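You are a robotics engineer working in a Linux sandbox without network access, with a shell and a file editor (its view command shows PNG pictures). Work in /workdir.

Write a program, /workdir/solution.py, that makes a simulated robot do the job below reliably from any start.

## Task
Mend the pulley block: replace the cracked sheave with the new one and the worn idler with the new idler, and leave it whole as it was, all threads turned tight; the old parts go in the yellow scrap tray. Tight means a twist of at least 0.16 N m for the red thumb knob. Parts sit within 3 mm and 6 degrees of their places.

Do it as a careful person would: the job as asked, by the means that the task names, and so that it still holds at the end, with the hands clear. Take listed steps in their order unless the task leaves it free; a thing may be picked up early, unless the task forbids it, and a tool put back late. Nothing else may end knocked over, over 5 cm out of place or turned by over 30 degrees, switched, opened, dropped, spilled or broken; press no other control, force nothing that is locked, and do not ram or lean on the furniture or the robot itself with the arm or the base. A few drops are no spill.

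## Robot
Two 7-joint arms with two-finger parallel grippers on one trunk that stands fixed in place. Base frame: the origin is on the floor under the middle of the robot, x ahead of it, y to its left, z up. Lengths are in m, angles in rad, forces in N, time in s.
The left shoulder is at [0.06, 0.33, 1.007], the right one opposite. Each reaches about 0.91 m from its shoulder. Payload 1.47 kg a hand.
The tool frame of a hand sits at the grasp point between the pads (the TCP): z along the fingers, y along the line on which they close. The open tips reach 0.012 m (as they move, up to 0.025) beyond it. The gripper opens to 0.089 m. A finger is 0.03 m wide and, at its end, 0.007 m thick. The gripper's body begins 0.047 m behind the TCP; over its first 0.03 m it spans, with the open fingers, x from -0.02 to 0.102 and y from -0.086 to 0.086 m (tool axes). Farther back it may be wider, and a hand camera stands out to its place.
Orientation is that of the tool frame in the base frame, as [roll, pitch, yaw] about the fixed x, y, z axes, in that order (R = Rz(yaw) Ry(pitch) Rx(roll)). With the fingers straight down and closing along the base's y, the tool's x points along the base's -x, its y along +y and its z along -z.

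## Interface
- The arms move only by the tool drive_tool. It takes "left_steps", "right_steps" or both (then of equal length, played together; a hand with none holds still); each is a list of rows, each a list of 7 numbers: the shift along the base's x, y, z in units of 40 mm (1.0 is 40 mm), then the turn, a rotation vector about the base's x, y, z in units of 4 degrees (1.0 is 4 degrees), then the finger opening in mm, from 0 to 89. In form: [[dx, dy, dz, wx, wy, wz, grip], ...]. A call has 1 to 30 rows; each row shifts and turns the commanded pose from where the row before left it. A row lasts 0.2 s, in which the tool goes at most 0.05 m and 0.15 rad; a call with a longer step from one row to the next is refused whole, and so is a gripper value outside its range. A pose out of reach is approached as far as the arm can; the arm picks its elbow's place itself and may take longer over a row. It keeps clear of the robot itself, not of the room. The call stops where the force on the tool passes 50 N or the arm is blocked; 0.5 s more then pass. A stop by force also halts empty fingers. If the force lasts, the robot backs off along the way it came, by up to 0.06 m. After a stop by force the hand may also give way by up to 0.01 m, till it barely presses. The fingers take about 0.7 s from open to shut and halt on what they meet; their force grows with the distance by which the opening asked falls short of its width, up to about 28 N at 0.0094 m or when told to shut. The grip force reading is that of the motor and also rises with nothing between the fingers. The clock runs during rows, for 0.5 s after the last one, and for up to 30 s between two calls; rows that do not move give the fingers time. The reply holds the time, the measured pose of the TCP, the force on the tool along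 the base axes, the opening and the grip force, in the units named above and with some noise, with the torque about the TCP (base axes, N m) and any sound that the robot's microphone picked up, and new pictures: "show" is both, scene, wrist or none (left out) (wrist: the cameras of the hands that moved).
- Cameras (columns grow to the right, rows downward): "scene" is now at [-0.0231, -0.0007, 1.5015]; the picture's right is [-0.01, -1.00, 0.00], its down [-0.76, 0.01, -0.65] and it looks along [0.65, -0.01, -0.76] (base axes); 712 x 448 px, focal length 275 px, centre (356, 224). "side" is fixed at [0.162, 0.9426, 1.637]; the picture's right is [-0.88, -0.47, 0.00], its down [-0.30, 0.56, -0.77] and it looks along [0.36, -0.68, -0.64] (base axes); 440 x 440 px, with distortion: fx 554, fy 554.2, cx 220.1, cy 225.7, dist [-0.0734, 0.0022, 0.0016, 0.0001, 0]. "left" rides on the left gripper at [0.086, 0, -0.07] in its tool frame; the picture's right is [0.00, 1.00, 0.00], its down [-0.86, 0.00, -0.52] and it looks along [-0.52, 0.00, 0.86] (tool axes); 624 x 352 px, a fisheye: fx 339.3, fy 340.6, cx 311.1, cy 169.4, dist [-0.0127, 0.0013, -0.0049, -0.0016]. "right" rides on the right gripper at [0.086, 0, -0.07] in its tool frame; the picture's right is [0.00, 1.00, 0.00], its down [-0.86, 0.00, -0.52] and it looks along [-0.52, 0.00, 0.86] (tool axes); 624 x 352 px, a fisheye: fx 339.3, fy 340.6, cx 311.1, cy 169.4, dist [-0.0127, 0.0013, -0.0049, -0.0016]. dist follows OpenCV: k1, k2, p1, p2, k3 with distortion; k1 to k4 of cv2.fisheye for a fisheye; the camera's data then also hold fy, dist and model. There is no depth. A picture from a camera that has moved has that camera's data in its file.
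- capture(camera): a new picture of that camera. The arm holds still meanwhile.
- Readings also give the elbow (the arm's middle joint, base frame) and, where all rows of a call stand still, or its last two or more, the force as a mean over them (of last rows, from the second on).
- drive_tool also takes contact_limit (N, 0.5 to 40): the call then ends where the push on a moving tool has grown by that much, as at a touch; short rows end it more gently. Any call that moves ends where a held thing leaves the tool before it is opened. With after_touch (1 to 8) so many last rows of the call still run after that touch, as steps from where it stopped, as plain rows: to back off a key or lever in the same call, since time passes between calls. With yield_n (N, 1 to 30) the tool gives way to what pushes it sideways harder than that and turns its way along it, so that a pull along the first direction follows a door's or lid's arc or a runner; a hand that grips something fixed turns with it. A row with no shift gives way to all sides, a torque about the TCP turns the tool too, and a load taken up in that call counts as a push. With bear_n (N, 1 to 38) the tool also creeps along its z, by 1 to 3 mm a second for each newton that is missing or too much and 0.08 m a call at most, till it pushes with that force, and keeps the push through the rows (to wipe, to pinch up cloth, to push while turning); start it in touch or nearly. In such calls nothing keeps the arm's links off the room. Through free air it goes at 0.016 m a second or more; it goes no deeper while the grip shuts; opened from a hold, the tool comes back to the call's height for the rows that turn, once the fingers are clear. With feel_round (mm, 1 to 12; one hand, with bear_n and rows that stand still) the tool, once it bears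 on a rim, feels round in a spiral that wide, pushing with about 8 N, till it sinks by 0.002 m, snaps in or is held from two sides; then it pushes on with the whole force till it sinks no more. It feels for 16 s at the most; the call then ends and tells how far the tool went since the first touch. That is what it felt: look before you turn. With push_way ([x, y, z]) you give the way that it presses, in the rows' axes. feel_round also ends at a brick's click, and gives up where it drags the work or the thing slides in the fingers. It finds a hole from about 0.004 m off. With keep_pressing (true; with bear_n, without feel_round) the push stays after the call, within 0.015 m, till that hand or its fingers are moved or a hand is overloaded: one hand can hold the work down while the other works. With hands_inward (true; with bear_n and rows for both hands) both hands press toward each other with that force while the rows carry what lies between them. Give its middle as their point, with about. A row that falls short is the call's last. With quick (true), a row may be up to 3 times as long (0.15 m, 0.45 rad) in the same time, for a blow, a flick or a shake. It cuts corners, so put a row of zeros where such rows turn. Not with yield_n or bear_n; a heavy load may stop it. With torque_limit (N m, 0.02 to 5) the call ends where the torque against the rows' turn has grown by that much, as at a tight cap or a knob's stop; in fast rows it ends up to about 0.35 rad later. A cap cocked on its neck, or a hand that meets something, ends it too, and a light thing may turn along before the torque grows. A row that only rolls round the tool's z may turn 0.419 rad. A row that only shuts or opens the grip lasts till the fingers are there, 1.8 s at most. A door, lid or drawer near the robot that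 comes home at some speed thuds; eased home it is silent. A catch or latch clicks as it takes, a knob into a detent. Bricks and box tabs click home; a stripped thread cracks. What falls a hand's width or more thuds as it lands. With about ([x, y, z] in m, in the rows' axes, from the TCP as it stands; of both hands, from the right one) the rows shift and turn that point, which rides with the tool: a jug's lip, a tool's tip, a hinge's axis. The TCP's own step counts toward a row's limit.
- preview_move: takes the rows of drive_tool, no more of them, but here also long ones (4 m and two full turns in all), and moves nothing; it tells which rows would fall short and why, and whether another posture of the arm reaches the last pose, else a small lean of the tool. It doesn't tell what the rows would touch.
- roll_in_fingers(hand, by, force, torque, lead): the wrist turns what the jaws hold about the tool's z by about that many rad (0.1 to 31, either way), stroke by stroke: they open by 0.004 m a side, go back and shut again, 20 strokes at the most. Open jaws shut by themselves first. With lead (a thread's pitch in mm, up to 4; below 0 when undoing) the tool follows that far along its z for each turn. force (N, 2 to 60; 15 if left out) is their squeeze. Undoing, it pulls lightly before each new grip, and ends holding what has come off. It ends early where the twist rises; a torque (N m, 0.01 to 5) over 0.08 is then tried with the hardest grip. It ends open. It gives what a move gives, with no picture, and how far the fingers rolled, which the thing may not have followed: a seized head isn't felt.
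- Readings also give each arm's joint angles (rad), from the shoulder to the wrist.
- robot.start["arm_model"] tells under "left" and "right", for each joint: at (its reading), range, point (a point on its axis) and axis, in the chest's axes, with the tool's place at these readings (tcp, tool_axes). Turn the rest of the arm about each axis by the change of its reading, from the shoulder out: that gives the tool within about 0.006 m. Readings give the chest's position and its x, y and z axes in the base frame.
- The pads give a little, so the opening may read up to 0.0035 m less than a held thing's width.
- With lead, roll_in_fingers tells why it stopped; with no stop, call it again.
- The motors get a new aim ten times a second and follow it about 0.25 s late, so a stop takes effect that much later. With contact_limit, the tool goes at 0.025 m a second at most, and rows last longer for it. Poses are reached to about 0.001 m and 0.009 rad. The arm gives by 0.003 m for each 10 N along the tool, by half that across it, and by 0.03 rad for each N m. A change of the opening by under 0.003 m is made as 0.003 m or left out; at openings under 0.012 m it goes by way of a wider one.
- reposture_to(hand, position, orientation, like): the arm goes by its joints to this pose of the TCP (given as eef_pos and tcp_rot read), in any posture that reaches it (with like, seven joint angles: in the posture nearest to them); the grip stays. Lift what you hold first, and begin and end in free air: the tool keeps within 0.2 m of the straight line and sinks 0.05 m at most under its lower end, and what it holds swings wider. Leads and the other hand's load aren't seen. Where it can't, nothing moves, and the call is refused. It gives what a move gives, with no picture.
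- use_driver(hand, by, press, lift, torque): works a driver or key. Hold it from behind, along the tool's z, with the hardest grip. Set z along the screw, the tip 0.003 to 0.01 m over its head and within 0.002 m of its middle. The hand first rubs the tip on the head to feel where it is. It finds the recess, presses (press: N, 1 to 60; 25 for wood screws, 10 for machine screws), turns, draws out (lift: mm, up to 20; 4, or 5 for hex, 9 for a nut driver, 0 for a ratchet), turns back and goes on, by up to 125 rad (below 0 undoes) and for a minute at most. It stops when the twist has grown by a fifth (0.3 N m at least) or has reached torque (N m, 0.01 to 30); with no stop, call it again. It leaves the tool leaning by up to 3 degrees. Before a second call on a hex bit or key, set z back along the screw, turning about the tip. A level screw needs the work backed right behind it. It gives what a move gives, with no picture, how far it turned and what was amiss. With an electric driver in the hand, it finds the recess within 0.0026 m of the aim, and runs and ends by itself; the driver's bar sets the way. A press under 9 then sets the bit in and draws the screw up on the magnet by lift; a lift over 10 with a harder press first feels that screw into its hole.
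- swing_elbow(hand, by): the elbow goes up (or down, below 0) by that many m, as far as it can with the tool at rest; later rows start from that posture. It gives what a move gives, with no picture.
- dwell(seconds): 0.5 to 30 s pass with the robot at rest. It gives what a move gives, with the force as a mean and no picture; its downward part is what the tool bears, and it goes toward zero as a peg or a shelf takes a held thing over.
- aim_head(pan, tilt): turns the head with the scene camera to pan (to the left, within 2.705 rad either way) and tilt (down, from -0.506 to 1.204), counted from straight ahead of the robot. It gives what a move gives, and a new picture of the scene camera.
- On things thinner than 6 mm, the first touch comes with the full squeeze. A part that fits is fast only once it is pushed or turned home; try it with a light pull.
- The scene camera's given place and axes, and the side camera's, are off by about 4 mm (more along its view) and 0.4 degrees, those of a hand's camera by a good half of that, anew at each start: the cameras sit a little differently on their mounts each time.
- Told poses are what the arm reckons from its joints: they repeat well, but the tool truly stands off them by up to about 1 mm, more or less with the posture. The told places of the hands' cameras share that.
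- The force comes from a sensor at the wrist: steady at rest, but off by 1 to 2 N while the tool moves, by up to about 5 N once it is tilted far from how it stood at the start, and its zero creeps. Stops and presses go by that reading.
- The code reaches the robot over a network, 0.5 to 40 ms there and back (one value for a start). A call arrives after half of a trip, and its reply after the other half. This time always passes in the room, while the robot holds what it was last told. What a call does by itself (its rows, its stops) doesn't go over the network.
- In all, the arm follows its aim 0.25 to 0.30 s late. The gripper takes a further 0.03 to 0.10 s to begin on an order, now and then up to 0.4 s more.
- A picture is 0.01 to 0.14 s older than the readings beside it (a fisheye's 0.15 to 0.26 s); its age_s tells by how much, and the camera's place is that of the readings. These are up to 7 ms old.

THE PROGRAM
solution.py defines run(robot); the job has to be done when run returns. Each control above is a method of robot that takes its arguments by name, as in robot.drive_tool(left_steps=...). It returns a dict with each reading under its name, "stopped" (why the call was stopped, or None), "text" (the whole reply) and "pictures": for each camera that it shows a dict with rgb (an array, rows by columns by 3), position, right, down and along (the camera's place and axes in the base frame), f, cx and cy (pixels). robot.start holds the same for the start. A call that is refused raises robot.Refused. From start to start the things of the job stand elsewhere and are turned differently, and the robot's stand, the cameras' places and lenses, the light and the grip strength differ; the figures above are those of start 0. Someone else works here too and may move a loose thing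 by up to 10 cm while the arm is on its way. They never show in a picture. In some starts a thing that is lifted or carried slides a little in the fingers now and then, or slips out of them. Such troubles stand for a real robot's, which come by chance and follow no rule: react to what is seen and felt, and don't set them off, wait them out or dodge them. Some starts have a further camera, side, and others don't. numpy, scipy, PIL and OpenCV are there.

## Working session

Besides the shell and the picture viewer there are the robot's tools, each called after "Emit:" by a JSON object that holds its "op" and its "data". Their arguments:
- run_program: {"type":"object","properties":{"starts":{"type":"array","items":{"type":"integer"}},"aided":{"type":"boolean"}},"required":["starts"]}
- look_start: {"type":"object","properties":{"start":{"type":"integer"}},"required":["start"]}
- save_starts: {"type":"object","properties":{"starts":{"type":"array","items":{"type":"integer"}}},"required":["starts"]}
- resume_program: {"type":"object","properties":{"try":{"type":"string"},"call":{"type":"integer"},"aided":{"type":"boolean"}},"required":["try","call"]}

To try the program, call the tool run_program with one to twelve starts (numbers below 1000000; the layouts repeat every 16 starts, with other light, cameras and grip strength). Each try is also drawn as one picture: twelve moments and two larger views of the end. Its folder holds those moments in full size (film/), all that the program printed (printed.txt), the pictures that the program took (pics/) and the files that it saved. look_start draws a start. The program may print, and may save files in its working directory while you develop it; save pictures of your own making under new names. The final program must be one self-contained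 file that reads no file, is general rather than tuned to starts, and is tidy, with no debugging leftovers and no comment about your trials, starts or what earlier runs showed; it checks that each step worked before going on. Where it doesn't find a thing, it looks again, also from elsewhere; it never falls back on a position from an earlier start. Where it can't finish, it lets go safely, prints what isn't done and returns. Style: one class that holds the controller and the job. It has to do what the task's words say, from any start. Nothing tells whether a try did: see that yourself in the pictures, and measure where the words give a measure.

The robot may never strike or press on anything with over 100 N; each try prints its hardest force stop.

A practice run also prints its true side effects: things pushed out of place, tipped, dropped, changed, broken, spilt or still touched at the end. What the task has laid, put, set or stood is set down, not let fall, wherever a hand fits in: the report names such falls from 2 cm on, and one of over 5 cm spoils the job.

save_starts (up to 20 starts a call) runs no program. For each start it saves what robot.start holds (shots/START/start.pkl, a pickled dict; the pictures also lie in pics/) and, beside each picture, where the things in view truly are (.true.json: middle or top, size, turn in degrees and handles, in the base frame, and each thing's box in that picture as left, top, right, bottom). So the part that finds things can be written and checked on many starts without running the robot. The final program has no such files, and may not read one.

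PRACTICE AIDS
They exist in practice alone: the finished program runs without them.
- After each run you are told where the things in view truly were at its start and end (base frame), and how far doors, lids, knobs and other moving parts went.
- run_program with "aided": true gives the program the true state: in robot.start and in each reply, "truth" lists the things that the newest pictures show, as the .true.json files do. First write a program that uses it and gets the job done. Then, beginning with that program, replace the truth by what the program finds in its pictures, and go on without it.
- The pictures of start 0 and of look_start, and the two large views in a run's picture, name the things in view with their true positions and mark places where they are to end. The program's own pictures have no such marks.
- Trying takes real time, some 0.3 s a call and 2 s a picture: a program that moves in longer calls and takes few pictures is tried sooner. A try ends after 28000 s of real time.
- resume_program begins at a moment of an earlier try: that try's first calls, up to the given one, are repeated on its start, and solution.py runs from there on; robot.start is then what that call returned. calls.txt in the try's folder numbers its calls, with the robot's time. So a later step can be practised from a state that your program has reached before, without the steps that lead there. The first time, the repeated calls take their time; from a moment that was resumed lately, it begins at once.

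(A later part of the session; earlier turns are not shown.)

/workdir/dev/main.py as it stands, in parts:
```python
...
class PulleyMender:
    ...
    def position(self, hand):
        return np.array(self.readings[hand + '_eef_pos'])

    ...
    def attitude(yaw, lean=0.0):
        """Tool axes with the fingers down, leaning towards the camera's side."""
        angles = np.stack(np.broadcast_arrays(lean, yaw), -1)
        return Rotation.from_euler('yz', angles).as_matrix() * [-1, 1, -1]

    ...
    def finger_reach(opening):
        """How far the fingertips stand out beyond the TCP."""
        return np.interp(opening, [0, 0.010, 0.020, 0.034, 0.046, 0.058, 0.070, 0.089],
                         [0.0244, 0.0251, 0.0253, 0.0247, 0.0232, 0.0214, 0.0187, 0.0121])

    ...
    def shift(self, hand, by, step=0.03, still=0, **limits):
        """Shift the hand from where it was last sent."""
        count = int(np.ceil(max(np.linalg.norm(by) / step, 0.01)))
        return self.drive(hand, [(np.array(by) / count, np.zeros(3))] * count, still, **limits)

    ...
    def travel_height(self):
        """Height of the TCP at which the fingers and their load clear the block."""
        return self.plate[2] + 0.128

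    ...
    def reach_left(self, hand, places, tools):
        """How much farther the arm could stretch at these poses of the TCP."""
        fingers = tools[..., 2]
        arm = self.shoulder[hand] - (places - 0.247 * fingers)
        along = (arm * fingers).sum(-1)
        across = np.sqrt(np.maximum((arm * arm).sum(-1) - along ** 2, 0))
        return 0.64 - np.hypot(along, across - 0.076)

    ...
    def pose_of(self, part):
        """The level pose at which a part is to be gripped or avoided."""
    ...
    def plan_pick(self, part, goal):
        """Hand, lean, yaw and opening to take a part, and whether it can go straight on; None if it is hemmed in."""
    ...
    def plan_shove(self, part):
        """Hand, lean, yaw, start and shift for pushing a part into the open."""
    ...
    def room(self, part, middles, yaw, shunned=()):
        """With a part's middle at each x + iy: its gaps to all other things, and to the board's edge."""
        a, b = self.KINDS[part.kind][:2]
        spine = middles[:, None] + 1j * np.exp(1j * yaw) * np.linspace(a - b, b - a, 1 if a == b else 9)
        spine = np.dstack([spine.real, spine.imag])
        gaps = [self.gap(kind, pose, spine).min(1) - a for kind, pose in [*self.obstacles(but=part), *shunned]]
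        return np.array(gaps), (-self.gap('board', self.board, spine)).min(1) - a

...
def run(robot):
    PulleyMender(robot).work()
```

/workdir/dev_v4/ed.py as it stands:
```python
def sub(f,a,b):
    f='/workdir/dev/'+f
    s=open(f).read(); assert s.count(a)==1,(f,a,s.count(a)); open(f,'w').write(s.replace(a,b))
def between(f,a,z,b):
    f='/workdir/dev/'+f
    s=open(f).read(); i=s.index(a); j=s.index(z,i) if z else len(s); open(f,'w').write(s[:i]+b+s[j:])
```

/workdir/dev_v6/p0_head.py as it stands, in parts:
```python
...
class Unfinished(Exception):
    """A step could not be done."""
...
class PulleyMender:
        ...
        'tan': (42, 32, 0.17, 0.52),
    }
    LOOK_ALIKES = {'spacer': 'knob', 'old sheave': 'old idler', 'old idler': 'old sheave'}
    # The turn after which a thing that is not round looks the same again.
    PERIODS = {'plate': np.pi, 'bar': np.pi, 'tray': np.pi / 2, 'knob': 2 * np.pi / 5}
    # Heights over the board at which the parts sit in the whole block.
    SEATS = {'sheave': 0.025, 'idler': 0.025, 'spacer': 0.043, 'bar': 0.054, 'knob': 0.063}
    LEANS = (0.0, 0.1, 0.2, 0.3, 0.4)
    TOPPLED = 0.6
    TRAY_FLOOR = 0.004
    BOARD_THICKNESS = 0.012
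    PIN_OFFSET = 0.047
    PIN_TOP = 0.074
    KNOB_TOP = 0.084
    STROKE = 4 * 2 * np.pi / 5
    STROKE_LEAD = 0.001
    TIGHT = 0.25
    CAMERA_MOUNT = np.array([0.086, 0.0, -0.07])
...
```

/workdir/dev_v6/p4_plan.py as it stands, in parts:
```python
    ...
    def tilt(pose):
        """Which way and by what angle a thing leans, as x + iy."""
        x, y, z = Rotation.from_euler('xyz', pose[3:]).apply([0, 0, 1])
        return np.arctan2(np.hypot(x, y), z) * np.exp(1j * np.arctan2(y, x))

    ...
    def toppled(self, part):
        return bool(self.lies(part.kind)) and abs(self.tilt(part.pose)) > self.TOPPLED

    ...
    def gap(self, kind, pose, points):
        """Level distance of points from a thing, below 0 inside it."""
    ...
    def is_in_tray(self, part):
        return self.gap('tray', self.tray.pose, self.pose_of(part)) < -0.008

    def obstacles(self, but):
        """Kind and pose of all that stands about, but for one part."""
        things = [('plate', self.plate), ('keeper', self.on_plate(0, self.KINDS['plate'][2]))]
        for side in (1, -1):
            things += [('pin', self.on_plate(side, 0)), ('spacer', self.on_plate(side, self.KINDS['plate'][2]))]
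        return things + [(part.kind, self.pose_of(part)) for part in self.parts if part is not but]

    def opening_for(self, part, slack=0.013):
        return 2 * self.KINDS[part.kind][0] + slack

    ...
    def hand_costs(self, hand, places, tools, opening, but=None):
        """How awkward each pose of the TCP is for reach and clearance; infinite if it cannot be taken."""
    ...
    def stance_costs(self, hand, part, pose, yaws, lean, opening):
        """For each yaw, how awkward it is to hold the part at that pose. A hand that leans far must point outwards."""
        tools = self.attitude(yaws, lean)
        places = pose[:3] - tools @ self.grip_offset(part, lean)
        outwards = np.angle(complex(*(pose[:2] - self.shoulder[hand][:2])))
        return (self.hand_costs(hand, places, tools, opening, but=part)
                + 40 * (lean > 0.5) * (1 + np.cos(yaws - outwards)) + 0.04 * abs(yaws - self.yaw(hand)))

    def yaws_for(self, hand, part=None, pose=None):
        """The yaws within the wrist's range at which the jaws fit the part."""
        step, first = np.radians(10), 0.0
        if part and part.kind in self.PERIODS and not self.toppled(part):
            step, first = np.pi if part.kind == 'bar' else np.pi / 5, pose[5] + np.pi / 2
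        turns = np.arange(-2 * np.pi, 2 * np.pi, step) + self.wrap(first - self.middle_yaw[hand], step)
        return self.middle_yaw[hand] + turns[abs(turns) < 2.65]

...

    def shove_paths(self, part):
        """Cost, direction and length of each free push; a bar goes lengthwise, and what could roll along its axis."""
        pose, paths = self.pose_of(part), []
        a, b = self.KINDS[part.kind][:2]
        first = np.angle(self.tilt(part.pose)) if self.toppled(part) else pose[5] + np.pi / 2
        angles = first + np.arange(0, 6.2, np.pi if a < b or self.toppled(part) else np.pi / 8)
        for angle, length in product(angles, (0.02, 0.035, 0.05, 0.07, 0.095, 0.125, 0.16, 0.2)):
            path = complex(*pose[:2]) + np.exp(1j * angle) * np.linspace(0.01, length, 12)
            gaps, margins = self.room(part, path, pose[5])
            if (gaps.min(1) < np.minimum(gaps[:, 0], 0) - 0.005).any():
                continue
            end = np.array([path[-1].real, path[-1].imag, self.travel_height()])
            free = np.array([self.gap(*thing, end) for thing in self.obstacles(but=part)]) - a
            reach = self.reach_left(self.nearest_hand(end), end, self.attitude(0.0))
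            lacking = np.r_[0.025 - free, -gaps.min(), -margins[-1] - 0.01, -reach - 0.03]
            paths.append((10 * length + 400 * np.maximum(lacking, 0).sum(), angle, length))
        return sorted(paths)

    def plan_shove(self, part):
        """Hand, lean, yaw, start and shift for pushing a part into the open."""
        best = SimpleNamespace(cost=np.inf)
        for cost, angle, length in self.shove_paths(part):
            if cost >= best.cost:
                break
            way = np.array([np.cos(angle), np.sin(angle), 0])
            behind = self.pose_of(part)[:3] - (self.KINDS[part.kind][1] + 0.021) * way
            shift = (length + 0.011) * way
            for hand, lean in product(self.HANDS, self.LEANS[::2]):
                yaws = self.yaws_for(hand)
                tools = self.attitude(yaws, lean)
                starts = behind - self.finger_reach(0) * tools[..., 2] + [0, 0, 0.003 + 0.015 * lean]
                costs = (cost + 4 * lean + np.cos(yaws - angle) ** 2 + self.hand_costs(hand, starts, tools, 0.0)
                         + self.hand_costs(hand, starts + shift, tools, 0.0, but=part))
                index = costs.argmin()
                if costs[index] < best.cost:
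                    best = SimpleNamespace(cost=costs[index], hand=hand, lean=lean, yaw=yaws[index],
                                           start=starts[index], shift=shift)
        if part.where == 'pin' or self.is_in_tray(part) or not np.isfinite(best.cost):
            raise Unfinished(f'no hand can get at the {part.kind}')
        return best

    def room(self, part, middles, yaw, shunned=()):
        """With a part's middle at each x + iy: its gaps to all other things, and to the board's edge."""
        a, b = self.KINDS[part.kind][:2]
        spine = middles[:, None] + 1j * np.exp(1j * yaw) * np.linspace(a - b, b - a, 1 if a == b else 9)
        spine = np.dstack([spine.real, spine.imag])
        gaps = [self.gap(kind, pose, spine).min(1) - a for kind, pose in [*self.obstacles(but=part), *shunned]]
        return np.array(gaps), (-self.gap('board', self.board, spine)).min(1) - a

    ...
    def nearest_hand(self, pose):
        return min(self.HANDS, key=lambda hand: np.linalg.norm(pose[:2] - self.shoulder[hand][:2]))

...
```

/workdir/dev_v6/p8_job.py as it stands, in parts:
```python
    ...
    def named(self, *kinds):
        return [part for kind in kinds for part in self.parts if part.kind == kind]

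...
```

```bash
cd /workdir; cat > dev/t30.py <<'E'
# moved parts: does the planner get them back? (ideal pushes)
import sys,glob,pickle,copy,numpy as np
from multiprocessing import Pool
sys.path.insert(0,'/workdir/dev')
from main import *
def load(f):
    d=pickle.load(open(f,'rb')); m=PulleyMender.__new__(PulleyMender); m.__dict__.update(d['state']); m.readings=d; return m,d
def job(run):
    rng=np.random.default_rng(int(run.split('start')[-1])); out=[]; seen=set()
    for f in sorted(glob.glob(run+'/snap_*.pkl')):
        m,d=load(f)
        if d['stack'][-1]!='pick' or m.held: continue
        p=min(m.parts,key=lambda p:np.linalg.norm(m.pose_of(p)[:2]-m.position(m.busy)[:2])+9*(p.where!='loose' or p.kind=='tray'))
        if p.where!='loose' or np.linalg.norm(p.pose[:2]-m.position(m.busy)[:2])>0.03 or (p.kind,p.side) in seen or p.kind.startswith('old'): continue
        seen.add((p.kind,p.side)); home=p.pose.copy(); n=0
        for _ in range(200):
            z=rng.uniform(0.03,0.1)*np.exp(2j*np.pi*rng.random()); p.pose=home+[z.real,z.imag,0,0,0,rng.uniform(-0.4,0.4)*(p.kind=='bar')]
            g,mar=m.room(p,np.array([complex(*p.pose[:2])]),p.pose[5])
            if g.min()<0.004 or mar[0]<-0.003: continue
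            n+=1; at=p.pose.copy(); res='loop'; k=0
            try:
                for k in range(4):
                    if m.plan_pick(p,'pin') is not None: res='ok'; break
                    s=m.plan_shove(p); L=np.linalg.norm(s.shift); p.pose[:2]+=s.shift[:2]*(L-0.011)/L
            except Unfinished: res='none'
            out.append((run[-11:],f[-8:-4],p.kind,res,k,at[[0,1,5]].round(3).tolist(),m.plate[:2].round(2).tolist()))
            if n==(24 if p.kind=='bar' else 5): break
    return out
if __name__=='__main__':
    runs=sorted(glob.glob('/workdir/runs/026_start*'))+sorted(glob.glob('/workdir/runs/027_start*'))[:4]
    R=sum(Pool().map(job,runs,1),[])
    pickle.dump(R,open(sys.argv[1],'wb'))
    from collections import Counter
    for k,v in sorted(Counter((r[2],r[3],r[4]) for r in R).items()): print(k,v)
    for r in [r for r in R if r[3]!='ok'][:25]: print(r)
E
time OMP_NUM_THREADS=1 timeout 570 python3 dev/t30.py /tmp/mv0.pkl
```

```text
('bar', 'loop', 3) 33
('bar', 'none', 0) 2
('bar', 'none', 1) 1
('bar', 'ok', 0) 287
('bar', 'ok', 1) 35
('bar', 'ok', 2) 3
('bar', 'ok', 3) 3
('knob', 'ok', 0) 160
('new idler', 'ok', 0) 80
('new sheave', 'ok', 0) 80
('spacer', 'ok', 0) 156
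('spacer', 'ok', 1) 2
('spacer', 'ok', 3) 2
('026_start44', '0359', 'bar', 'none', 0, [0.655, -0.063, -0.004], [0.57, -0.03])
('026_start48', '0386', 'bar', 'loop', 3, [0.757, 0.114, -0.154], [0.62, 0.07])
('026_start48', '0386', 'bar', 'loop', 3, [0.755, 0.101, -0.038], [0.62, 0.07])
('026_start48', '0386', 'bar', 'loop', 3, [0.757, 0.189, -0.257], [0.62, 0.07])
('026_start48', '0386', 'bar', 'loop', 3, [0.74, 0.056, -0.303], [0.62, 0.07])
('026_start49', '0381', 'bar', 'loop', 3, [0.595, 0.038, -0.055], [0.52, 0.07])
('026_start49', '0381', 'bar', 'none', 1, [0.604, 0.084, -0.088], [0.52, 0.07])
('026_start50', '0367', 'bar', 'loop', 3, [0.76, -0.098, 0.059], [0.62, -0.03])
('026_start50', '0367', 'bar', 'loop', 3, [0.741, -0.144, 0.327], [0.62, -0.03])
('026_start50', '0367', 'bar', 'loop', 3, [0.755, -0.133, 0.201], [0.62, -0.03])
('026_start50', '0367', 'bar', 'loop', 3, [0.758, -0.122, 0.263], [0.62, -0.03])
('026_start50', '0367', 'bar', 'loop', 3, [0.759, -0.208, 0.161], [0.62, -0.03])
('026_start50', '0367', 'bar', 'loop', 3, [0.744, -0.125, 0.298], [0.62, -0.03])
('026_start50', '0367', 'bar', 'loop', 3, [0.757, -0.097, 0.021], [0.62, -0.03])
('026_start52', '0383', 'bar', 'loop', 3, [0.749, -0.096, 0.393], [0.62, -0.08])
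('026_start52', '0383', 'bar', 'loop', 3, [0.766, -0.171, 0.144], [0.62, -0.08])
('026_start52', '0383', 'bar', 'loop', 3, [0.761, -0.158, 0.105], [0.62, -0.08])
('026_start52', '0383', 'bar', 'loop', 3, [0.757, -0.073, 0.115], [0.62, -0.08])
('026_start52', '0383', 'bar', 'loop', 3, [0.773, -0.128, -0.027], [0.62, -0.08])
('026_start52', '0383', 'bar', 'loop', 3, [0.739, -0.13, 0.271], [0.62, -0.08])
('026_start52', '0383', 'bar', 'loop', 3, [0.769, -0.209, 0.051], [0.62, -0.08])
('026_start53', '0360', 'bar', 'loop', 3, [0.763, -0.112, 0.125], [0.62, -0.03])
('026_start53', '0360', 'bar', 'loop', 3, [0.769, -0.095, 0.003], [0.62, -0.03])
('026_start53', '0360', 'bar', 'none', 0, [0.714, -0.215, 0.214], [0.62, -0.03])
('026_start53', '0360', 'bar', 'loop', 3, [0.76, -0.229, 0.098], [0.62, -0.03])
real	0m28.697s
user	0m55.153s
sys	0m0.266s
```

```bash
cd /workdir/dev; python3 - <<'E'
from ed import *
between('p4_plan.py',"    def shove_paths(self, part):","    def room(self",'''    def shove_paths(self, part):
        """Cost, direction and length of each free push; a bar goes square to a side, what could roll along its axis."""
        pose, paths = self.pose_of(part), []
        a, b = self.KINDS[part.kind][:2]
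        first = np.angle(self.tilt(part.pose)) if self.toppled(part) else pose[5] + np.pi / 2
        angles = first + np.arange(0, 6.2, np.pi if self.toppled(part) else np.pi / 2 if a < b else np.pi / 8)
        for angle, length in product(angles, (0.012, 0.022, 0.035, 0.05, 0.07, 0.095, 0.125, 0.16, 0.2)):
            path = complex(*pose[:2]) + np.exp(1j * angle) * np.linspace(0.01, length, 12)
            gaps, margins = self.room(part, path, pose[5])
            if (gaps.min(1) < np.minimum(gaps[:, 0], 0) - 0.005).any():
                continue
            end = np.r_[path[-1].real, path[-1].imag, pose[2:]]
            cost = 10 * length + 400 * (max(-gaps.min(), 0) + max(-margins[-1] - 0.01, 0))
            paths.append((cost + self.spot_cost(part, end), angle, length))
        return sorted(paths)

    def spot_cost(self, part, pose):
        """How hard it would be to take a part from a place; where no hand can, the more so the more is lacking."""
        above = np.r_[pose[:2], self.travel_height()]
        reach = self.reach_left(self.nearest_hand(pose), above, self.attitude(0.0))
        free = np.array([self.gap(*thing, pose) for thing in self.obstacles(but=part)]) - self.KINDS[part.kind][0]
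        lacking = np.maximum(np.r_[0.025 - free, 0.01 - reach], 0).sum()
        stance = min(self.stance_costs(hand, part, pose, self.yaws_for(hand, part, pose), lean,
                                       self.opening_for(part)).min() + 4 * lean
                     for hand, lean in product(self.HANDS, self.LEANS[::2]))
        return min(stance, 10) + 100 * lacking

    def plan_shove(self, part):
        """Hand, lean, yaw, start and shift for pushing a part into the open."""
        best, pose = SimpleNamespace(cost=np.inf), self.pose_of(part)
        for cost, angle, length in self.shove_paths(part):
            if cost >= best.cost:
                break
            way = np.array([np.cos(angle), np.sin(angle), 0])
            behind = pose[:3] - (self.KINDS[part.kind][round(np.sin(angle - pose[5]) ** 2)] + 0.021) * way
            shift = (length + 0.008) * way
            for hand, lean in product(self.HANDS, self.SHOVE_LEANS):
                yaws = self.yaws_for(hand)
                tools = self.attitude(yaws, lean)
                starts = behind - self.finger_reach(0) * tools[..., 2] + [0, 0, 0.003 + 0.015 * np.sin(lean)]
                costs = (cost + 4 * lean + np.cos(yaws - angle) ** 2 + self.hand_costs(hand, starts, tools, 0.0)
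                         + self.hand_costs(hand, starts + shift, tools, 0.0, but=part))
                index = costs.argmin()
                if costs[index] < best.cost:
                    best = SimpleNamespace(cost=costs[index], hand=hand, lean=lean, yaw=yaws[index],
                                           start=starts[index], shift=shift)
        if part.where == 'pin' or self.is_in_tray(part) or not np.isfinite(best.cost):
            raise Unfinished(f'no hand can get at the {part.kind}')
        return best

''')
sub('p0_head.py',"    TOPPLED = 0.6\n","    SHOVE_LEANS = (0.0, 0.2, 0.4, 0.6)\n    TOPPLED = 0.6\n")
sub('t30.py',"p.pose[:2]+=s.shift[:2]*(L-0.011)/L","p.pose[:2]+=s.shift[:2]*(L-0.008)/L+rng.normal(0,0.002,2); p.pose[5]+=rng.normal(0,0.06)")
sub('t30.py',"for k in range(4):","for k in range(7):")
sub('t30.py',"(24 if p.kind=='bar' else 5)","(80 if p.kind=='bar' else 20)")
sub('t30.py',"range(200)","range(600)")
E
cd /workdir; cat dev/p[0-9]_*.py > dev/main.py; time OMP_NUM_THREADS=1 timeout 570 python3 dev/t30.py /tmp/mv1.pkl
```

```text
('bar', 'loop', 6) 6
('bar', 'ok', 0) 983
('bar', 'ok', 1) 237
('bar', 'ok', 2) 10
('bar', 'ok', 3) 1
('bar', 'ok', 4) 2
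('bar', 'ok', 6) 1
('knob', 'ok', 0) 640
('new idler', 'ok', 0) 320
('new sheave', 'ok', 0) 320
('spacer', 'ok', 0) 631
('spacer', 'ok', 1) 6
('spacer', 'ok', 2) 3
('026_start44', '0359', 'bar', 'loop', 6, [0.654, -0.008, -0.114], [0.57, -0.03])
('026_start44', '0359', 'bar', 'loop', 6, [0.658, -0.057, -0.049], [0.57, -0.03])
('026_start47', '0353', 'bar', 'loop', 6, [0.604, -0.052, 0.097], [0.52, -0.03])
('026_start49', '0381', 'bar', 'loop', 6, [0.605, 0.08, -0.125], [0.52, 0.07])
('026_start49', '0381', 'bar', 'loop', 6, [0.604, 0.055, -0.066], [0.52, 0.07])
('026_start49', '0381', 'bar', 'loop', 6, [0.601, 0.032, -0.002], [0.52, 0.07])
real	1m49.428s
user	3m34.614s
sys	0m0.543s
```

```bash
cd /workdir; cat > dev/t31.py <<'E'
from t30 import *
np.set_printoptions(precision=3,suppress=True,linewidth=200)
for r in [r for r in pickle.load(open(sys.argv[1],'rb')) if r[3]!='ok' or r[4]>2][:int(sys.argv[2])]:
    m,d=load(f'/workdir/runs/{r[0]}/snap_{r[1]}.pkl'); p=min(m.named(r[2]),key=lambda p:np.linalg.norm(p.pose[:2]-r[5][:2])+9*(p.where!='loose')); p.pose[[0,1,5]]=r[5]
    print(r,[(q.kind,q.pose[:2]) for q in m.parts if q.where=='loose' and q is not p])
    for k in range(4):
        if m.plan_pick(p,'pin') is not None: print('   ok'); break
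        paths=m.shove_paths(p)
        s=m.plan_shove(p); L=np.linalg.norm(s.shift); p.pose[:2]+=s.shift[:2]*(L-0.008)/L
        print('  ',s.hand,s.lean,s.shift[:2],'cost %.1f'%s.cost,'->',p.pose[:2],'best paths',[(round(c,1),round(np.degrees(a)),l) for c,a,l in paths[:4]])
E
python3 dev/t31.py /tmp/mv1.pkl 10
```

```text
('026_start44', '0359', 'bar', 'ok', 3, [0.657, -0.01, 0.0], [0.57, -0.03]) [('knob', array([0.677, 0.141])), ('knob', array([ 0.665, -0.169])), ('tray', array([ 0.56 , -0.289]))]
   right 0.0 [0.   0.02] cost 11.1 -> [0.657 0.002] best paths [(np.float64(1.0), 360, 0.012), (np.float64(1.3), 360, 0.022), (np.float64(3.3), 360, 0.035), (np.float64(5.0), 360, 0.05)]
   right 0.0 [0.   0.02] cost 11.1 -> [0.657 0.014] best paths [(np.float64(1.2), 360, 0.012), (np.float64(2.2), 360, 0.022), (np.float64(3.7), 360, 0.035), (np.float64(5.8), 360, 0.05)]
   right 0.0 [0.   0.02] cost 11.1 -> [0.657 0.026] best paths [(np.float64(0.9), 360, 0.012), (np.float64(1.1), 360, 0.022), (np.float64(3.1), 360, 0.035), (np.float64(4.7), 360, 0.05)]
   right 0.0 [0.   0.02] cost 11.1 -> [0.657 0.038] best paths [(np.float64(0.5), 360, 0.022), (np.float64(0.9), 360, 0.012), (np.float64(2.5), 360, 0.035), (np.float64(4.2), 360, 0.05)]
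('026_start44', '0359', 'bar', 'loop', 6, [0.654, -0.008, -0.114], [0.57, -0.03]) [('knob', array([0.677, 0.141])), ('knob', array([ 0.665, -0.169])), ('tray', array([ 0.56 , -0.289]))]
   left 0.0 [-0.002 -0.02 ] cost 11.5 -> [ 0.653 -0.02 ] best paths [(np.float64(0.9), 353, 0.022), (np.float64(2.0), 353, 0.012), (np.float64(2.8), 353, 0.035), (np.float64(4.4), 353, 0.05)]
   left 0.0 [-0.002 -0.02 ] cost 11.7 -> [ 0.651 -0.032] best paths [(np.float64(0.6), 353, 0.022), (np.float64(1.6), 353, 0.035), (np.float64(3.0), 353, 0.012), (np.float64(3.6), 353, 0.05)]
   left 0.0 [-0.002 -0.02 ] cost 11.8 -> [ 0.65  -0.044] best paths [(np.float64(0.6), 353, 0.022), (np.float64(0.8), 353, 0.035), (np.float64(3.0), 353, 0.05), (np.float64(5.1), 353, 0.07)]
   left 0.0 [-0.002 -0.02 ] cost 12.2 -> [ 0.649 -0.056] best paths [(np.float64(0.6), 353, 0.035), (np.float64(0.7), 353, 0.022), (np.float64(1.7), 353, 0.05), (np.float64(4.4), 353, 0.07)]
('026_start44', '0359', 'bar', 'loop', 6, [0.658, -0.057, -0.049], [0.57, -0.03]) [('knob', array([0.677, 0.141])), ('knob', array([ 0.665, -0.169])), ('tray', array([ 0.56 , -0.289]))]
   left 0.0 [-0.001 -0.02 ] cost 11.1 -> [ 0.657 -0.069] best paths [(np.float64(0.3), 357, 0.022), (np.float64(0.6), 357, 0.035), (np.float64(0.6), 357, 0.012), (np.float64(2.8), 357, 0.05)]
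   right 0.0 [-0.02   0.001] cost 12.5 -> [ 0.645 -0.068] best paths [(np.float64(0.3), 357, 0.022), (np.float64(0.6), 357, 0.035), (np.float64(0.7), 357, 0.012), (np.float64(1.6), 357, 0.05)]
   left 0.0 [-0.001 -0.02 ] cost 13.0 -> [ 0.645 -0.08 ] best paths [(np.float64(0.4), 357, 0.035), (np.float64(0.7), 357, 0.05), (np.float64(1.0), 357, 0.022), (np.float64(3.2), 357, 0.07)]
   left 0.0 [-0.001 -0.02 ] cost 15.8 -> [ 0.644 -0.092] best paths [(np.float64(5.1), 357, 0.035), (np.float64(5.4), 357, 0.05), (np.float64(5.7), 357, 0.022), (np.float64(6.8), 357, 0.07)]
('026_start46', '0360', 'bar', 'ok', 4, [0.659, 0.141, -0.06], [0.57, 0.12]) [('knob', array([0.536, 0.281])), ('knob', array([0.691, 0.258])), ('tray', array([ 0.56 , -0.141]))]
   left 0.0 [0.001 0.02 ] cost 10.9 -> [0.66  0.153] best paths [(np.float64(0.2), 357, 0.022), (np.float64(0.4), 357, 0.035), (np.float64(0.6), 357, 0.05), (np.float64(0.6), 357, 0.012)]
   left 0.0 [0.001 0.02 ] cost 10.8 -> [0.66  0.165] best paths [(np.float64(0.2), 357, 0.022), (np.float64(0.4), 357, 0.035), (np.float64(0.5), 357, 0.012), (np.float64(0.6), 357, 0.05)]
   ok
('026_start47', '0353', 'bar', 'loop', 6, [0.604, -0.052, 0.097], [0.52, -0.03]) [('knob', array([0.522, 0.129])), ('knob', array([ 0.618, -0.17 ])), ('tray', array([ 0.511, -0.289]))]
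   left 0.0 [ 0.002 -0.02 ] cost 12.7 -> [ 0.605 -0.064] best paths [(np.float64(0.2), 366, 0.022), (np.float64(0.4), 366, 0.035), (np.float64(0.5), 366, 0.05), (np.float64(0.8), 366, 0.07)]
   left 0.0 [ 0.002 -0.02 ] cost 14.0 -> [ 0.606 -0.076] best paths [(np.float64(0.2), 366, 0.022), (np.float64(0.4), 366, 0.035), (np.float64(0.5), 366, 0.05), (np.float64(0.9), 366, 0.012)]
   right 0.0 [-0.02  -0.002] cost 13.9 -> [ 0.594 -0.077] best paths [(np.float64(1.5), 366, 0.022), (np.float64(1.7), 366, 0.035), (np.float64(1.8), 366, 0.05), (np.float64(2.1), 366, 0.012)]
   right 0.0 [-0.02  -0.002] cost 20.1 -> [ 0.582 -0.078] best paths [(np.float64(2.1), 366, 0.035), (np.float64(2.2), 366, 0.05), (np.float64(2.4), 366, 0.07), (np.float64(2.8), 366, 0.022)]
('026_start49', '0381', 'bar', 'loop', 6, [0.605, 0.08, -0.125], [0.52, 0.07]) [('knob', array([0.63 , 0.208])), ('knob', array([ 0.614, -0.071])), ('tray', array([ 0.51 , -0.189]))]
   left 0.0 [0.004 0.03 ] cost 11.8 -> [0.608 0.102] best paths [(np.float64(0.2), 353, 0.022), (np.float64(0.4), 353, 0.035), (np.float64(0.5), 353, 0.05), (np.float64(0.8), 353, 0.07)]
   ok
('026_start49', '0381', 'bar', 'loop', 6, [0.604, 0.055, -0.066], [0.52, 0.07]) [('knob', array([0.63 , 0.208])), ('knob', array([ 0.614, -0.071])), ('tray', array([ 0.51 , -0.189]))]
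   left 0.0 [-0.001 -0.02 ] cost 11.2 -> [0.603 0.043] best paths [(np.float64(0.2), 356, 0.022), (np.float64(0.4), 356, 0.035), (np.float64(0.5), 356, 0.05), (np.float64(0.8), 356, 0.012)]
   left 0.0 [-0.001 -0.02 ] cost 11.2 -> [0.602 0.031] best paths [(np.float64(0.2), 356, 0.022), (np.float64(0.4), 356, 0.035), (np.float64(0.5), 356, 0.05), (np.float64(0.8), 356, 0.012)]
   left 0.0 [-0.001 -0.02 ] cost 12.7 -> [0.602 0.019] best paths [(np.float64(0.2), 356, 0.022), (np.float64(0.4), 356, 0.035), (np.float64(0.5), 356, 0.05), (np.float64(0.9), 356, 0.012)]
   left 0.0 [-0.02   0.001] cost 12.8 -> [0.59 0.02] best paths [(np.float64(4.1), 356, 0.022), (np.float64(4.3), 356, 0.035), (np.float64(4.4), 356, 0.05), (np.float64(4.5), 356, 0.012)]
('026_start49', '0381', 'bar', 'ok', 6, [0.6, 0.043, -0.132], [0.52, 0.07]) [('knob', array([0.63 , 0.208])), ('knob', array([ 0.614, -0.071])), ('tray', array([ 0.51 , -0.189]))]
   left 0.0 [-0.003 -0.02 ] cost 11.6 -> [0.598 0.031] best paths [(np.float64(0.3), 352, 0.022), (np.float64(0.4), 352, 0.035), (np.float64(0.5), 352, 0.05), (np.float64(0.8), 352, 0.07)]
   left 0.0 [-0.003 -0.02 ] cost 11.8 -> [0.597 0.019] best paths [(np.float64(0.4), 352, 0.035), (np.float64(0.4), 352, 0.022), (np.float64(0.5), 352, 0.05), (np.float64(0.9), 352, 0.07)]
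   left 0.0 [-0.003 -0.02 ] cost 13.2 -> [0.595 0.007] best paths [(np.float64(11.6), 82, 0.07), (np.float64(11.6), 82, 0.05), (np.float64(11.6), 82, 0.035), (np.float64(11.6), 82, 0.022)]
   right 0.0 [0.014 0.102] cost 13.2 -> [0.608 0.101] best paths [(np.float64(11.7), 82, 0.095), (np.float64(11.7), 82, 0.07), (np.float64(11.7), 82, 0.05), (np.float64(11.7), 82, 0.035)]
('026_start49', '0381', 'bar', 'loop', 6, [0.601, 0.032, -0.002], [0.52, 0.07]) [('knob', array([0.63 , 0.208])), ('knob', array([ 0.614, -0.071])), ('tray', array([ 0.51 , -0.189]))]
   left 0.0 [-0.02  0.  ] cost 12.9 -> [0.589 0.032] best paths [(np.float64(0.2), 360, 0.022), (np.float64(0.4), 360, 0.035), (np.float64(0.5), 360, 0.05), (np.float64(0.8), 360, 0.07)]
   left 0.4 [-0.   -0.02] cost 15.5 -> [0.589 0.02 ] best paths [(np.float64(0.4), 360, 0.035), (np.float64(0.5), 360, 0.05), (np.float64(0.7), 360, 0.07), (np.float64(2.1), 360, 0.095)]
   left 0.4 [-0.   -0.02] cost 17.1 -> [0.589 0.008] best paths [(np.float64(3.5), 360, 0.035), (np.float64(3.7), 360, 0.05), (np.float64(3.9), 360, 0.07), (np.float64(5.8), 360, 0.095)]
   right 0.0 [0.    0.058] cost 16.6 -> [0.589 0.058] best paths [(np.float64(12.8), 90, 0.012), (np.float64(13.0), 90, 0.022), (np.float64(13.3), 90, 0.035), (np.float64(13.6), 90, 0.05)]
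('026_start50', '0367', 'bar', 'ok', 4, [0.702, -0.125, -0.246], [0.62, -0.03]) [('knob', array([0.63 , 0.128])), ('knob', array([ 0.565, -0.172])), ('tray', array([ 0.611, -0.29 ]))]
   right 0.2 [-0.005 -0.019] cost 13.5 -> [ 0.699 -0.137] best paths [(np.float64(1.2), 346, 0.022), (np.float64(2.8), 346, 0.035), (np.float64(4.4), 346, 0.05), (np.float64(4.8), 76, 0.07)]
   right 0.0 [0.025 0.1  ] cost 9.3 -> [ 0.722 -0.044] best paths [(np.float64(1.6), 346, 0.022), (np.float64(2.4), 346, 0.035), (np.float64(3.2), 346, 0.012), (np.float64(4.6), 346, 0.05)]
   ok
```

```bash
cd /workdir/dev; python3 - <<'E'
from ed import *
sub('p4_plan.py',"""        for angle, length in product(angles, (0.012,""","""        firm = [kind in ('plate', 'tray') for kind, _ in self.obstacles(but=part)]
        for angle, length in product(angles, (0.012,""")
sub('p4_plan.py',"if (gaps.min(1) < np.minimum(gaps[:, 0], 0) - 0.005).any():","if (gaps[firm].min(1) < np.minimum(gaps[firm, 0], 0) - 0.003).any():")
sub('p4_plan.py',"return min(stance, 10) + 100 * lacking","return min(stance, 22) + 100 * lacking")
E
cd /workdir; cat dev/p[0-9]_*.py > dev/main.py; time OMP_NUM_THREADS=1 timeout 570 python3 dev/t30.py /tmp/mv2.pkl; python3 dev/t31.py /tmp/mv2.pkl 5 | cut -c1-130
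```

```text
('bar', 'ok', 0) 984
('bar', 'ok', 1) 245
('bar', 'ok', 2) 8
('bar', 'ok', 3) 3
('knob', 'ok', 0) 640
('new idler', 'ok', 0) 320
('new sheave', 'ok', 0) 320
('spacer', 'ok', 0) 631
('spacer', 'ok', 1) 9
('026_start44', '0359', 'bar', 'ok', 3, [0.658, -0.057, -0.049], [0.57, -0.03]) [('knob', array([0.677, 0.141])), ('knob', array([
   left 0.0 [-0.001 -0.02 ] cost 23.1 -> [ 0.657 -0.069] best paths [(np.float64(0.3), 357, 0.022), (np.float64(0.6), 357, 0.035),
   right 0.0 [-0.02   0.001] cost 24.5 -> [ 0.645 -0.068] best paths [(np.float64(0.3), 357, 0.022), (np.float64(0.6), 357, 0.035)
   left 0.0 [-0.001 -0.02 ] cost 25.0 -> [ 0.645 -0.08 ] best paths [(np.float64(0.4), 357, 0.035), (np.float64(0.7), 357, 0.05), 
   right 0.6 [0.008 0.168] cost 18.4 -> [0.653 0.079] best paths [(np.float64(5.1), 357, 0.035), (np.float64(5.4), 357, 0.05), (np
('026_start50', '0367', 'bar', 'ok', 3, [0.702, -0.125, -0.246], [0.62, -0.03]) [('knob', array([0.63 , 0.128])), ('knob', array([
   right 0.2 [-0.005 -0.019] cost 25.5 -> [ 0.699 -0.137] best paths [(np.float64(1.2), 346, 0.022), (np.float64(2.8), 346, 0.035)
   right 0.0 [0.025 0.1  ] cost 9.3 -> [ 0.722 -0.044] best paths [(np.float64(1.6), 346, 0.022), (np.float64(2.4), 346, 0.035), (
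   ok
('027_start58', '0364', 'bar', 'ok', 3, [0.698, -0.11, -0.063], [0.62, -0.03]) [('knob', array([0.621, 0.13 ])), ('knob', array([ 
   right 0.2 [-0.001 -0.02 ] cost 24.8 -> [ 0.697 -0.122] best paths [(np.float64(1.5), 356, 0.022), (np.float64(3.2), 86, 0.2), (
   right 0.2 [-0.001 -0.02 ] cost 24.8 -> [ 0.696 -0.134] best paths [(np.float64(1.1), 356, 0.022), (np.float64(2.8), 356, 0.035)
   right 0.2 [-0.001 -0.02 ] cost 10.7 -> [ 0.696 -0.146] best paths [(np.float64(1.0), 356, 0.022), (np.float64(1.6), 356, 0.035)
   ok
real	1m40.566s
user	3m11.304s
sys	0m0.584s
```

```bash
cd /workdir; python3 - <<'E'
import pickle,glob,numpy as np
seen={}
for run in sorted(glob.glob('runs/028_start*'))+sorted(glob.glob('runs/021_start*'))+sorted(glob.glob('runs/020_start*')):
    s=int(run.split('start')[-1])%16
    if s in seen: continue
    for f in sorted(glob.glob(run+'/snap_*.pkl'))[:30]:
        T=pickle.load(open(f,'rb'))['truth'] or []
        l=[t for t in T if 'leaflet' in t['name']]; b=[t for t in T if t['name']=='pulley board']
        if l and b:
            seen[s]=1; print(s,np.round(np.array(l[0]['centre'])-b[0]['centre'],3),{k:v for k,v in l[0].items() if k not in('name','centre','box','boxes','handles')}); break
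print({t['name'] for t in T})
E
```

```text
4 [0.266 0.038 0.127] {'size': [0.42, 0.193, 0.265], 'yaw': -86.0, 'tilt': 0, 'foot_top_z': [0.76, 1.025]}
5 [0.274 0.042 0.127] {'size': [0.42, 0.193, 0.265], 'yaw': -91.0, 'tilt': 0, 'foot_top_z': [0.76, 1.025]}
6 [0.266 0.066 0.127] {'size': [0.42, 0.193, 0.265], 'yaw': -92.0, 'tilt': 0, 'foot_top_z': [0.76, 1.025]}
7 [0.265 0.106 0.127] {'size': [0.42, 0.193, 0.265], 'yaw': -89.0, 'tilt': 0, 'foot_top_z': [0.76, 1.025]}
8 [0.267 0.086 0.127] {'size': [0.42, 0.193, 0.265], 'yaw': -88.0, 'tilt': 0, 'foot_top_z': [0.76, 1.025]}
9 [0.268 0.081 0.127] {'size': [0.42, 0.193, 0.265], 'yaw': -89.0, 'tilt': 0, 'foot_top_z': [0.76, 1.025]}
10 [0.258 0.077 0.127] {'size': [0.42, 0.193, 0.265], 'yaw': -92.0, 'tilt': 0, 'foot_top_z': [0.76, 1.025]}
11 [0.277 0.048 0.127] {'size': [0.42, 0.193, 0.265], 'yaw': -92.0, 'tilt': 0, 'foot_top_z': [0.76, 1.025]}
12 [0.269 0.052 0.127] {'size': [0.42, 0.193, 0.265], 'yaw': -87.0, 'tilt': 0, 'foot_top_z': [0.76, 1.025]}
13 [0.279 0.098 0.127] {'size': [0.42, 0.193, 0.265], 'yaw': -90.0, 'tilt': 0, 'foot_top_z': [0.76, 1.025]}
14 [0.261 0.062 0.127] {'size': [0.42, 0.193, 0.265], 'yaw': -91.0, 'tilt': 0, 'foot_top_z': [0.76, 1.025]}
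15 [0.273 0.099 0.127] {'size': [0.42, 0.193, 0.265], 'yaw': -89.0, 'tilt': 0, 'foot_top_z': [0.76, 1.025]}
0 [0.279 0.029 0.127] {'size': [0.42, 0.193, 0.265], 'yaw': -89.0, 'tilt': 0, 'foot_top_z': [0.76, 1.025]}
1 [0.271 0.079 0.127] {'size': [0.42, 0.193, 0.265], 'yaw': -87.0, 'tilt': 0, 'foot_top_z': [0.76, 1.025]}
2 [0.279 0.143 0.127] {'size': [0.42, 0.193, 0.265], 'yaw': -89.0, 'tilt': 0, 'foot_top_z': [0.76, 1.025]}
3 [0.26  0.082 0.127] {'size': [0.42, 0.193, 0.265], 'yaw': -92.0, 'tilt': 0, 'foot_top_z': [0.76, 1.025]}
{'cable keeper', 'new idler', 'pulley board', 'pulley bracket', 'yellow scrap tray', 'worn idler', 'cover bar', 'red thumb knob', 'scrap', 'cracked sheave', 'pulley block leaflet', 'new sheave'}
```

```bash
cd /workdir; python3 - <<'E'
import pickle,glob,numpy as np,cv2
fs=[f for f in sorted(glob.glob('runs/028_start102/snap_*.pkl'))[:2]]
d=pickle.load(open(fs[0],'rb')); p=d['pic']; im=cv2.imdecode(d['png'],1)[...,::-1].copy()
T={t['name']:t for t in d['truth']}; l=T.get('pulley block leaflet'); print(l, T['pulley board']['centre'])
c=np.array(l['centre']); R=np.array([p['right'],p['down'],p['along']])
im=cv2.resize(im,None,fx=3,fy=3,interpolation=cv2.INTER_CUBIC)
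for back,z,col in ((-0.0965,0.76,(0,0,255)),(0,1.025,(0,255,0)),(0.048,1.025,(255,255,0)),(0.0965,1.025,(255,0,255))):
    P=np.array([[c[0]+back,c[1]+y,z] for y in (-0.21,0.21)]); q=(P-p['position'])@R.T; uv=(q[:,:2]/q[:,2:]*p['f']+[p['cx'],p['cy']]+0.5)*3
    cv2.line(im,tuple(uv[0].astype(int).tolist()),tuple(uv[1].astype(int).tolist()),col,1)
cv2.imwrite('pics/m.png',im[200:800,550:1350])
E
```

```text
Traceback (most recent call last):
  File "<stdin>", line 4, in <module>
KeyError: 'pulley board'
```

View /workdir/pics/m.png

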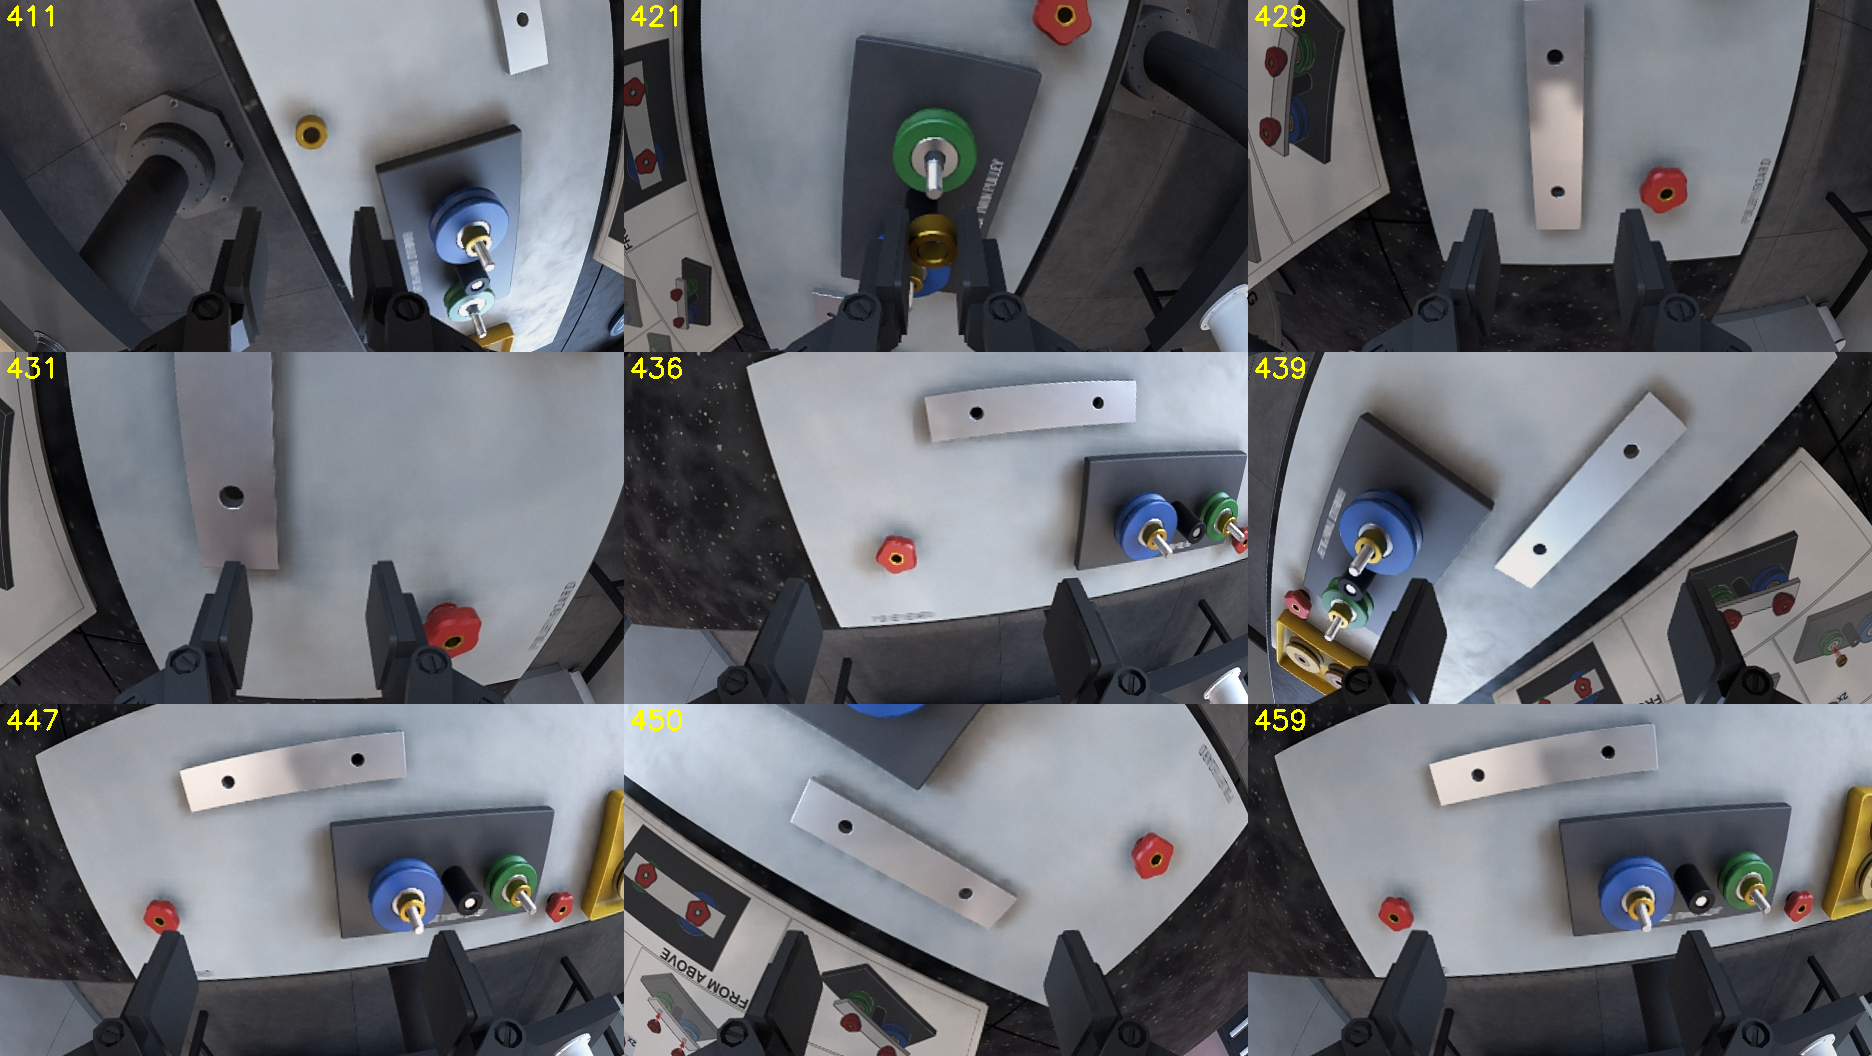

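```bash
cd /workdir; python3 - <<'E'
import pickle,glob,numpy as np,cv2
fs=sorted(glob.glob('runs/028_start109/snap_*.pkl'))
l=next(t for f in fs for t in pickle.load(open(f,'rb'))['truth'] if 'leaflet' in t['name']); print(l)
d=pickle.load(open(fs[0],'rb')); p=d['pic']; im=cv2.imdecode(d['png'],1)[...,::-1].copy()
c=np.array(l['centre']); R=np.array([p['right'],p['down'],p['along']])
im=cv2.resize(im,None,fx=4,fy=4,interpolation=cv2.INTER_CUBIC); U=[]
for back,z,col in ((-0.0965,0.76,(0,0,255)),(0,1.025,(0,255,0)),(0.048,1.025,(255,255,0)),(0.0965,1.025,(255,0,255))):
    P=np.array([[c[0]+back,c[1]+y,z] for y in (-0.21,0.21)]); q=(P-p['position'])@R.T; uv=(q[:,:2]/q[:,2:]*p['f']+[p['cx'],p['cy']]+0.5)*4; U.append(uv)
    cv2.line(im,tuple(uv[0].astype(int).tolist()),tuple(uv[1].astype(int).tolist()),col,1)
U=np.concatenate(U).astype(int); a=U.min(0)-80; b=U.max(0)+80
cv2.imwrite('pics/m2.png',im[a[1]:b[1],a[0]:b[0]])
E
```

```text
{'name': 'pulley block leaflet', 'centre': [0.879, 0.068, 0.893], 'size': [0.42, 0.193, 0.265], 'yaw': -90.0, 'tilt': 0, 'foot_top_z': [0.76, 1.025]}
```

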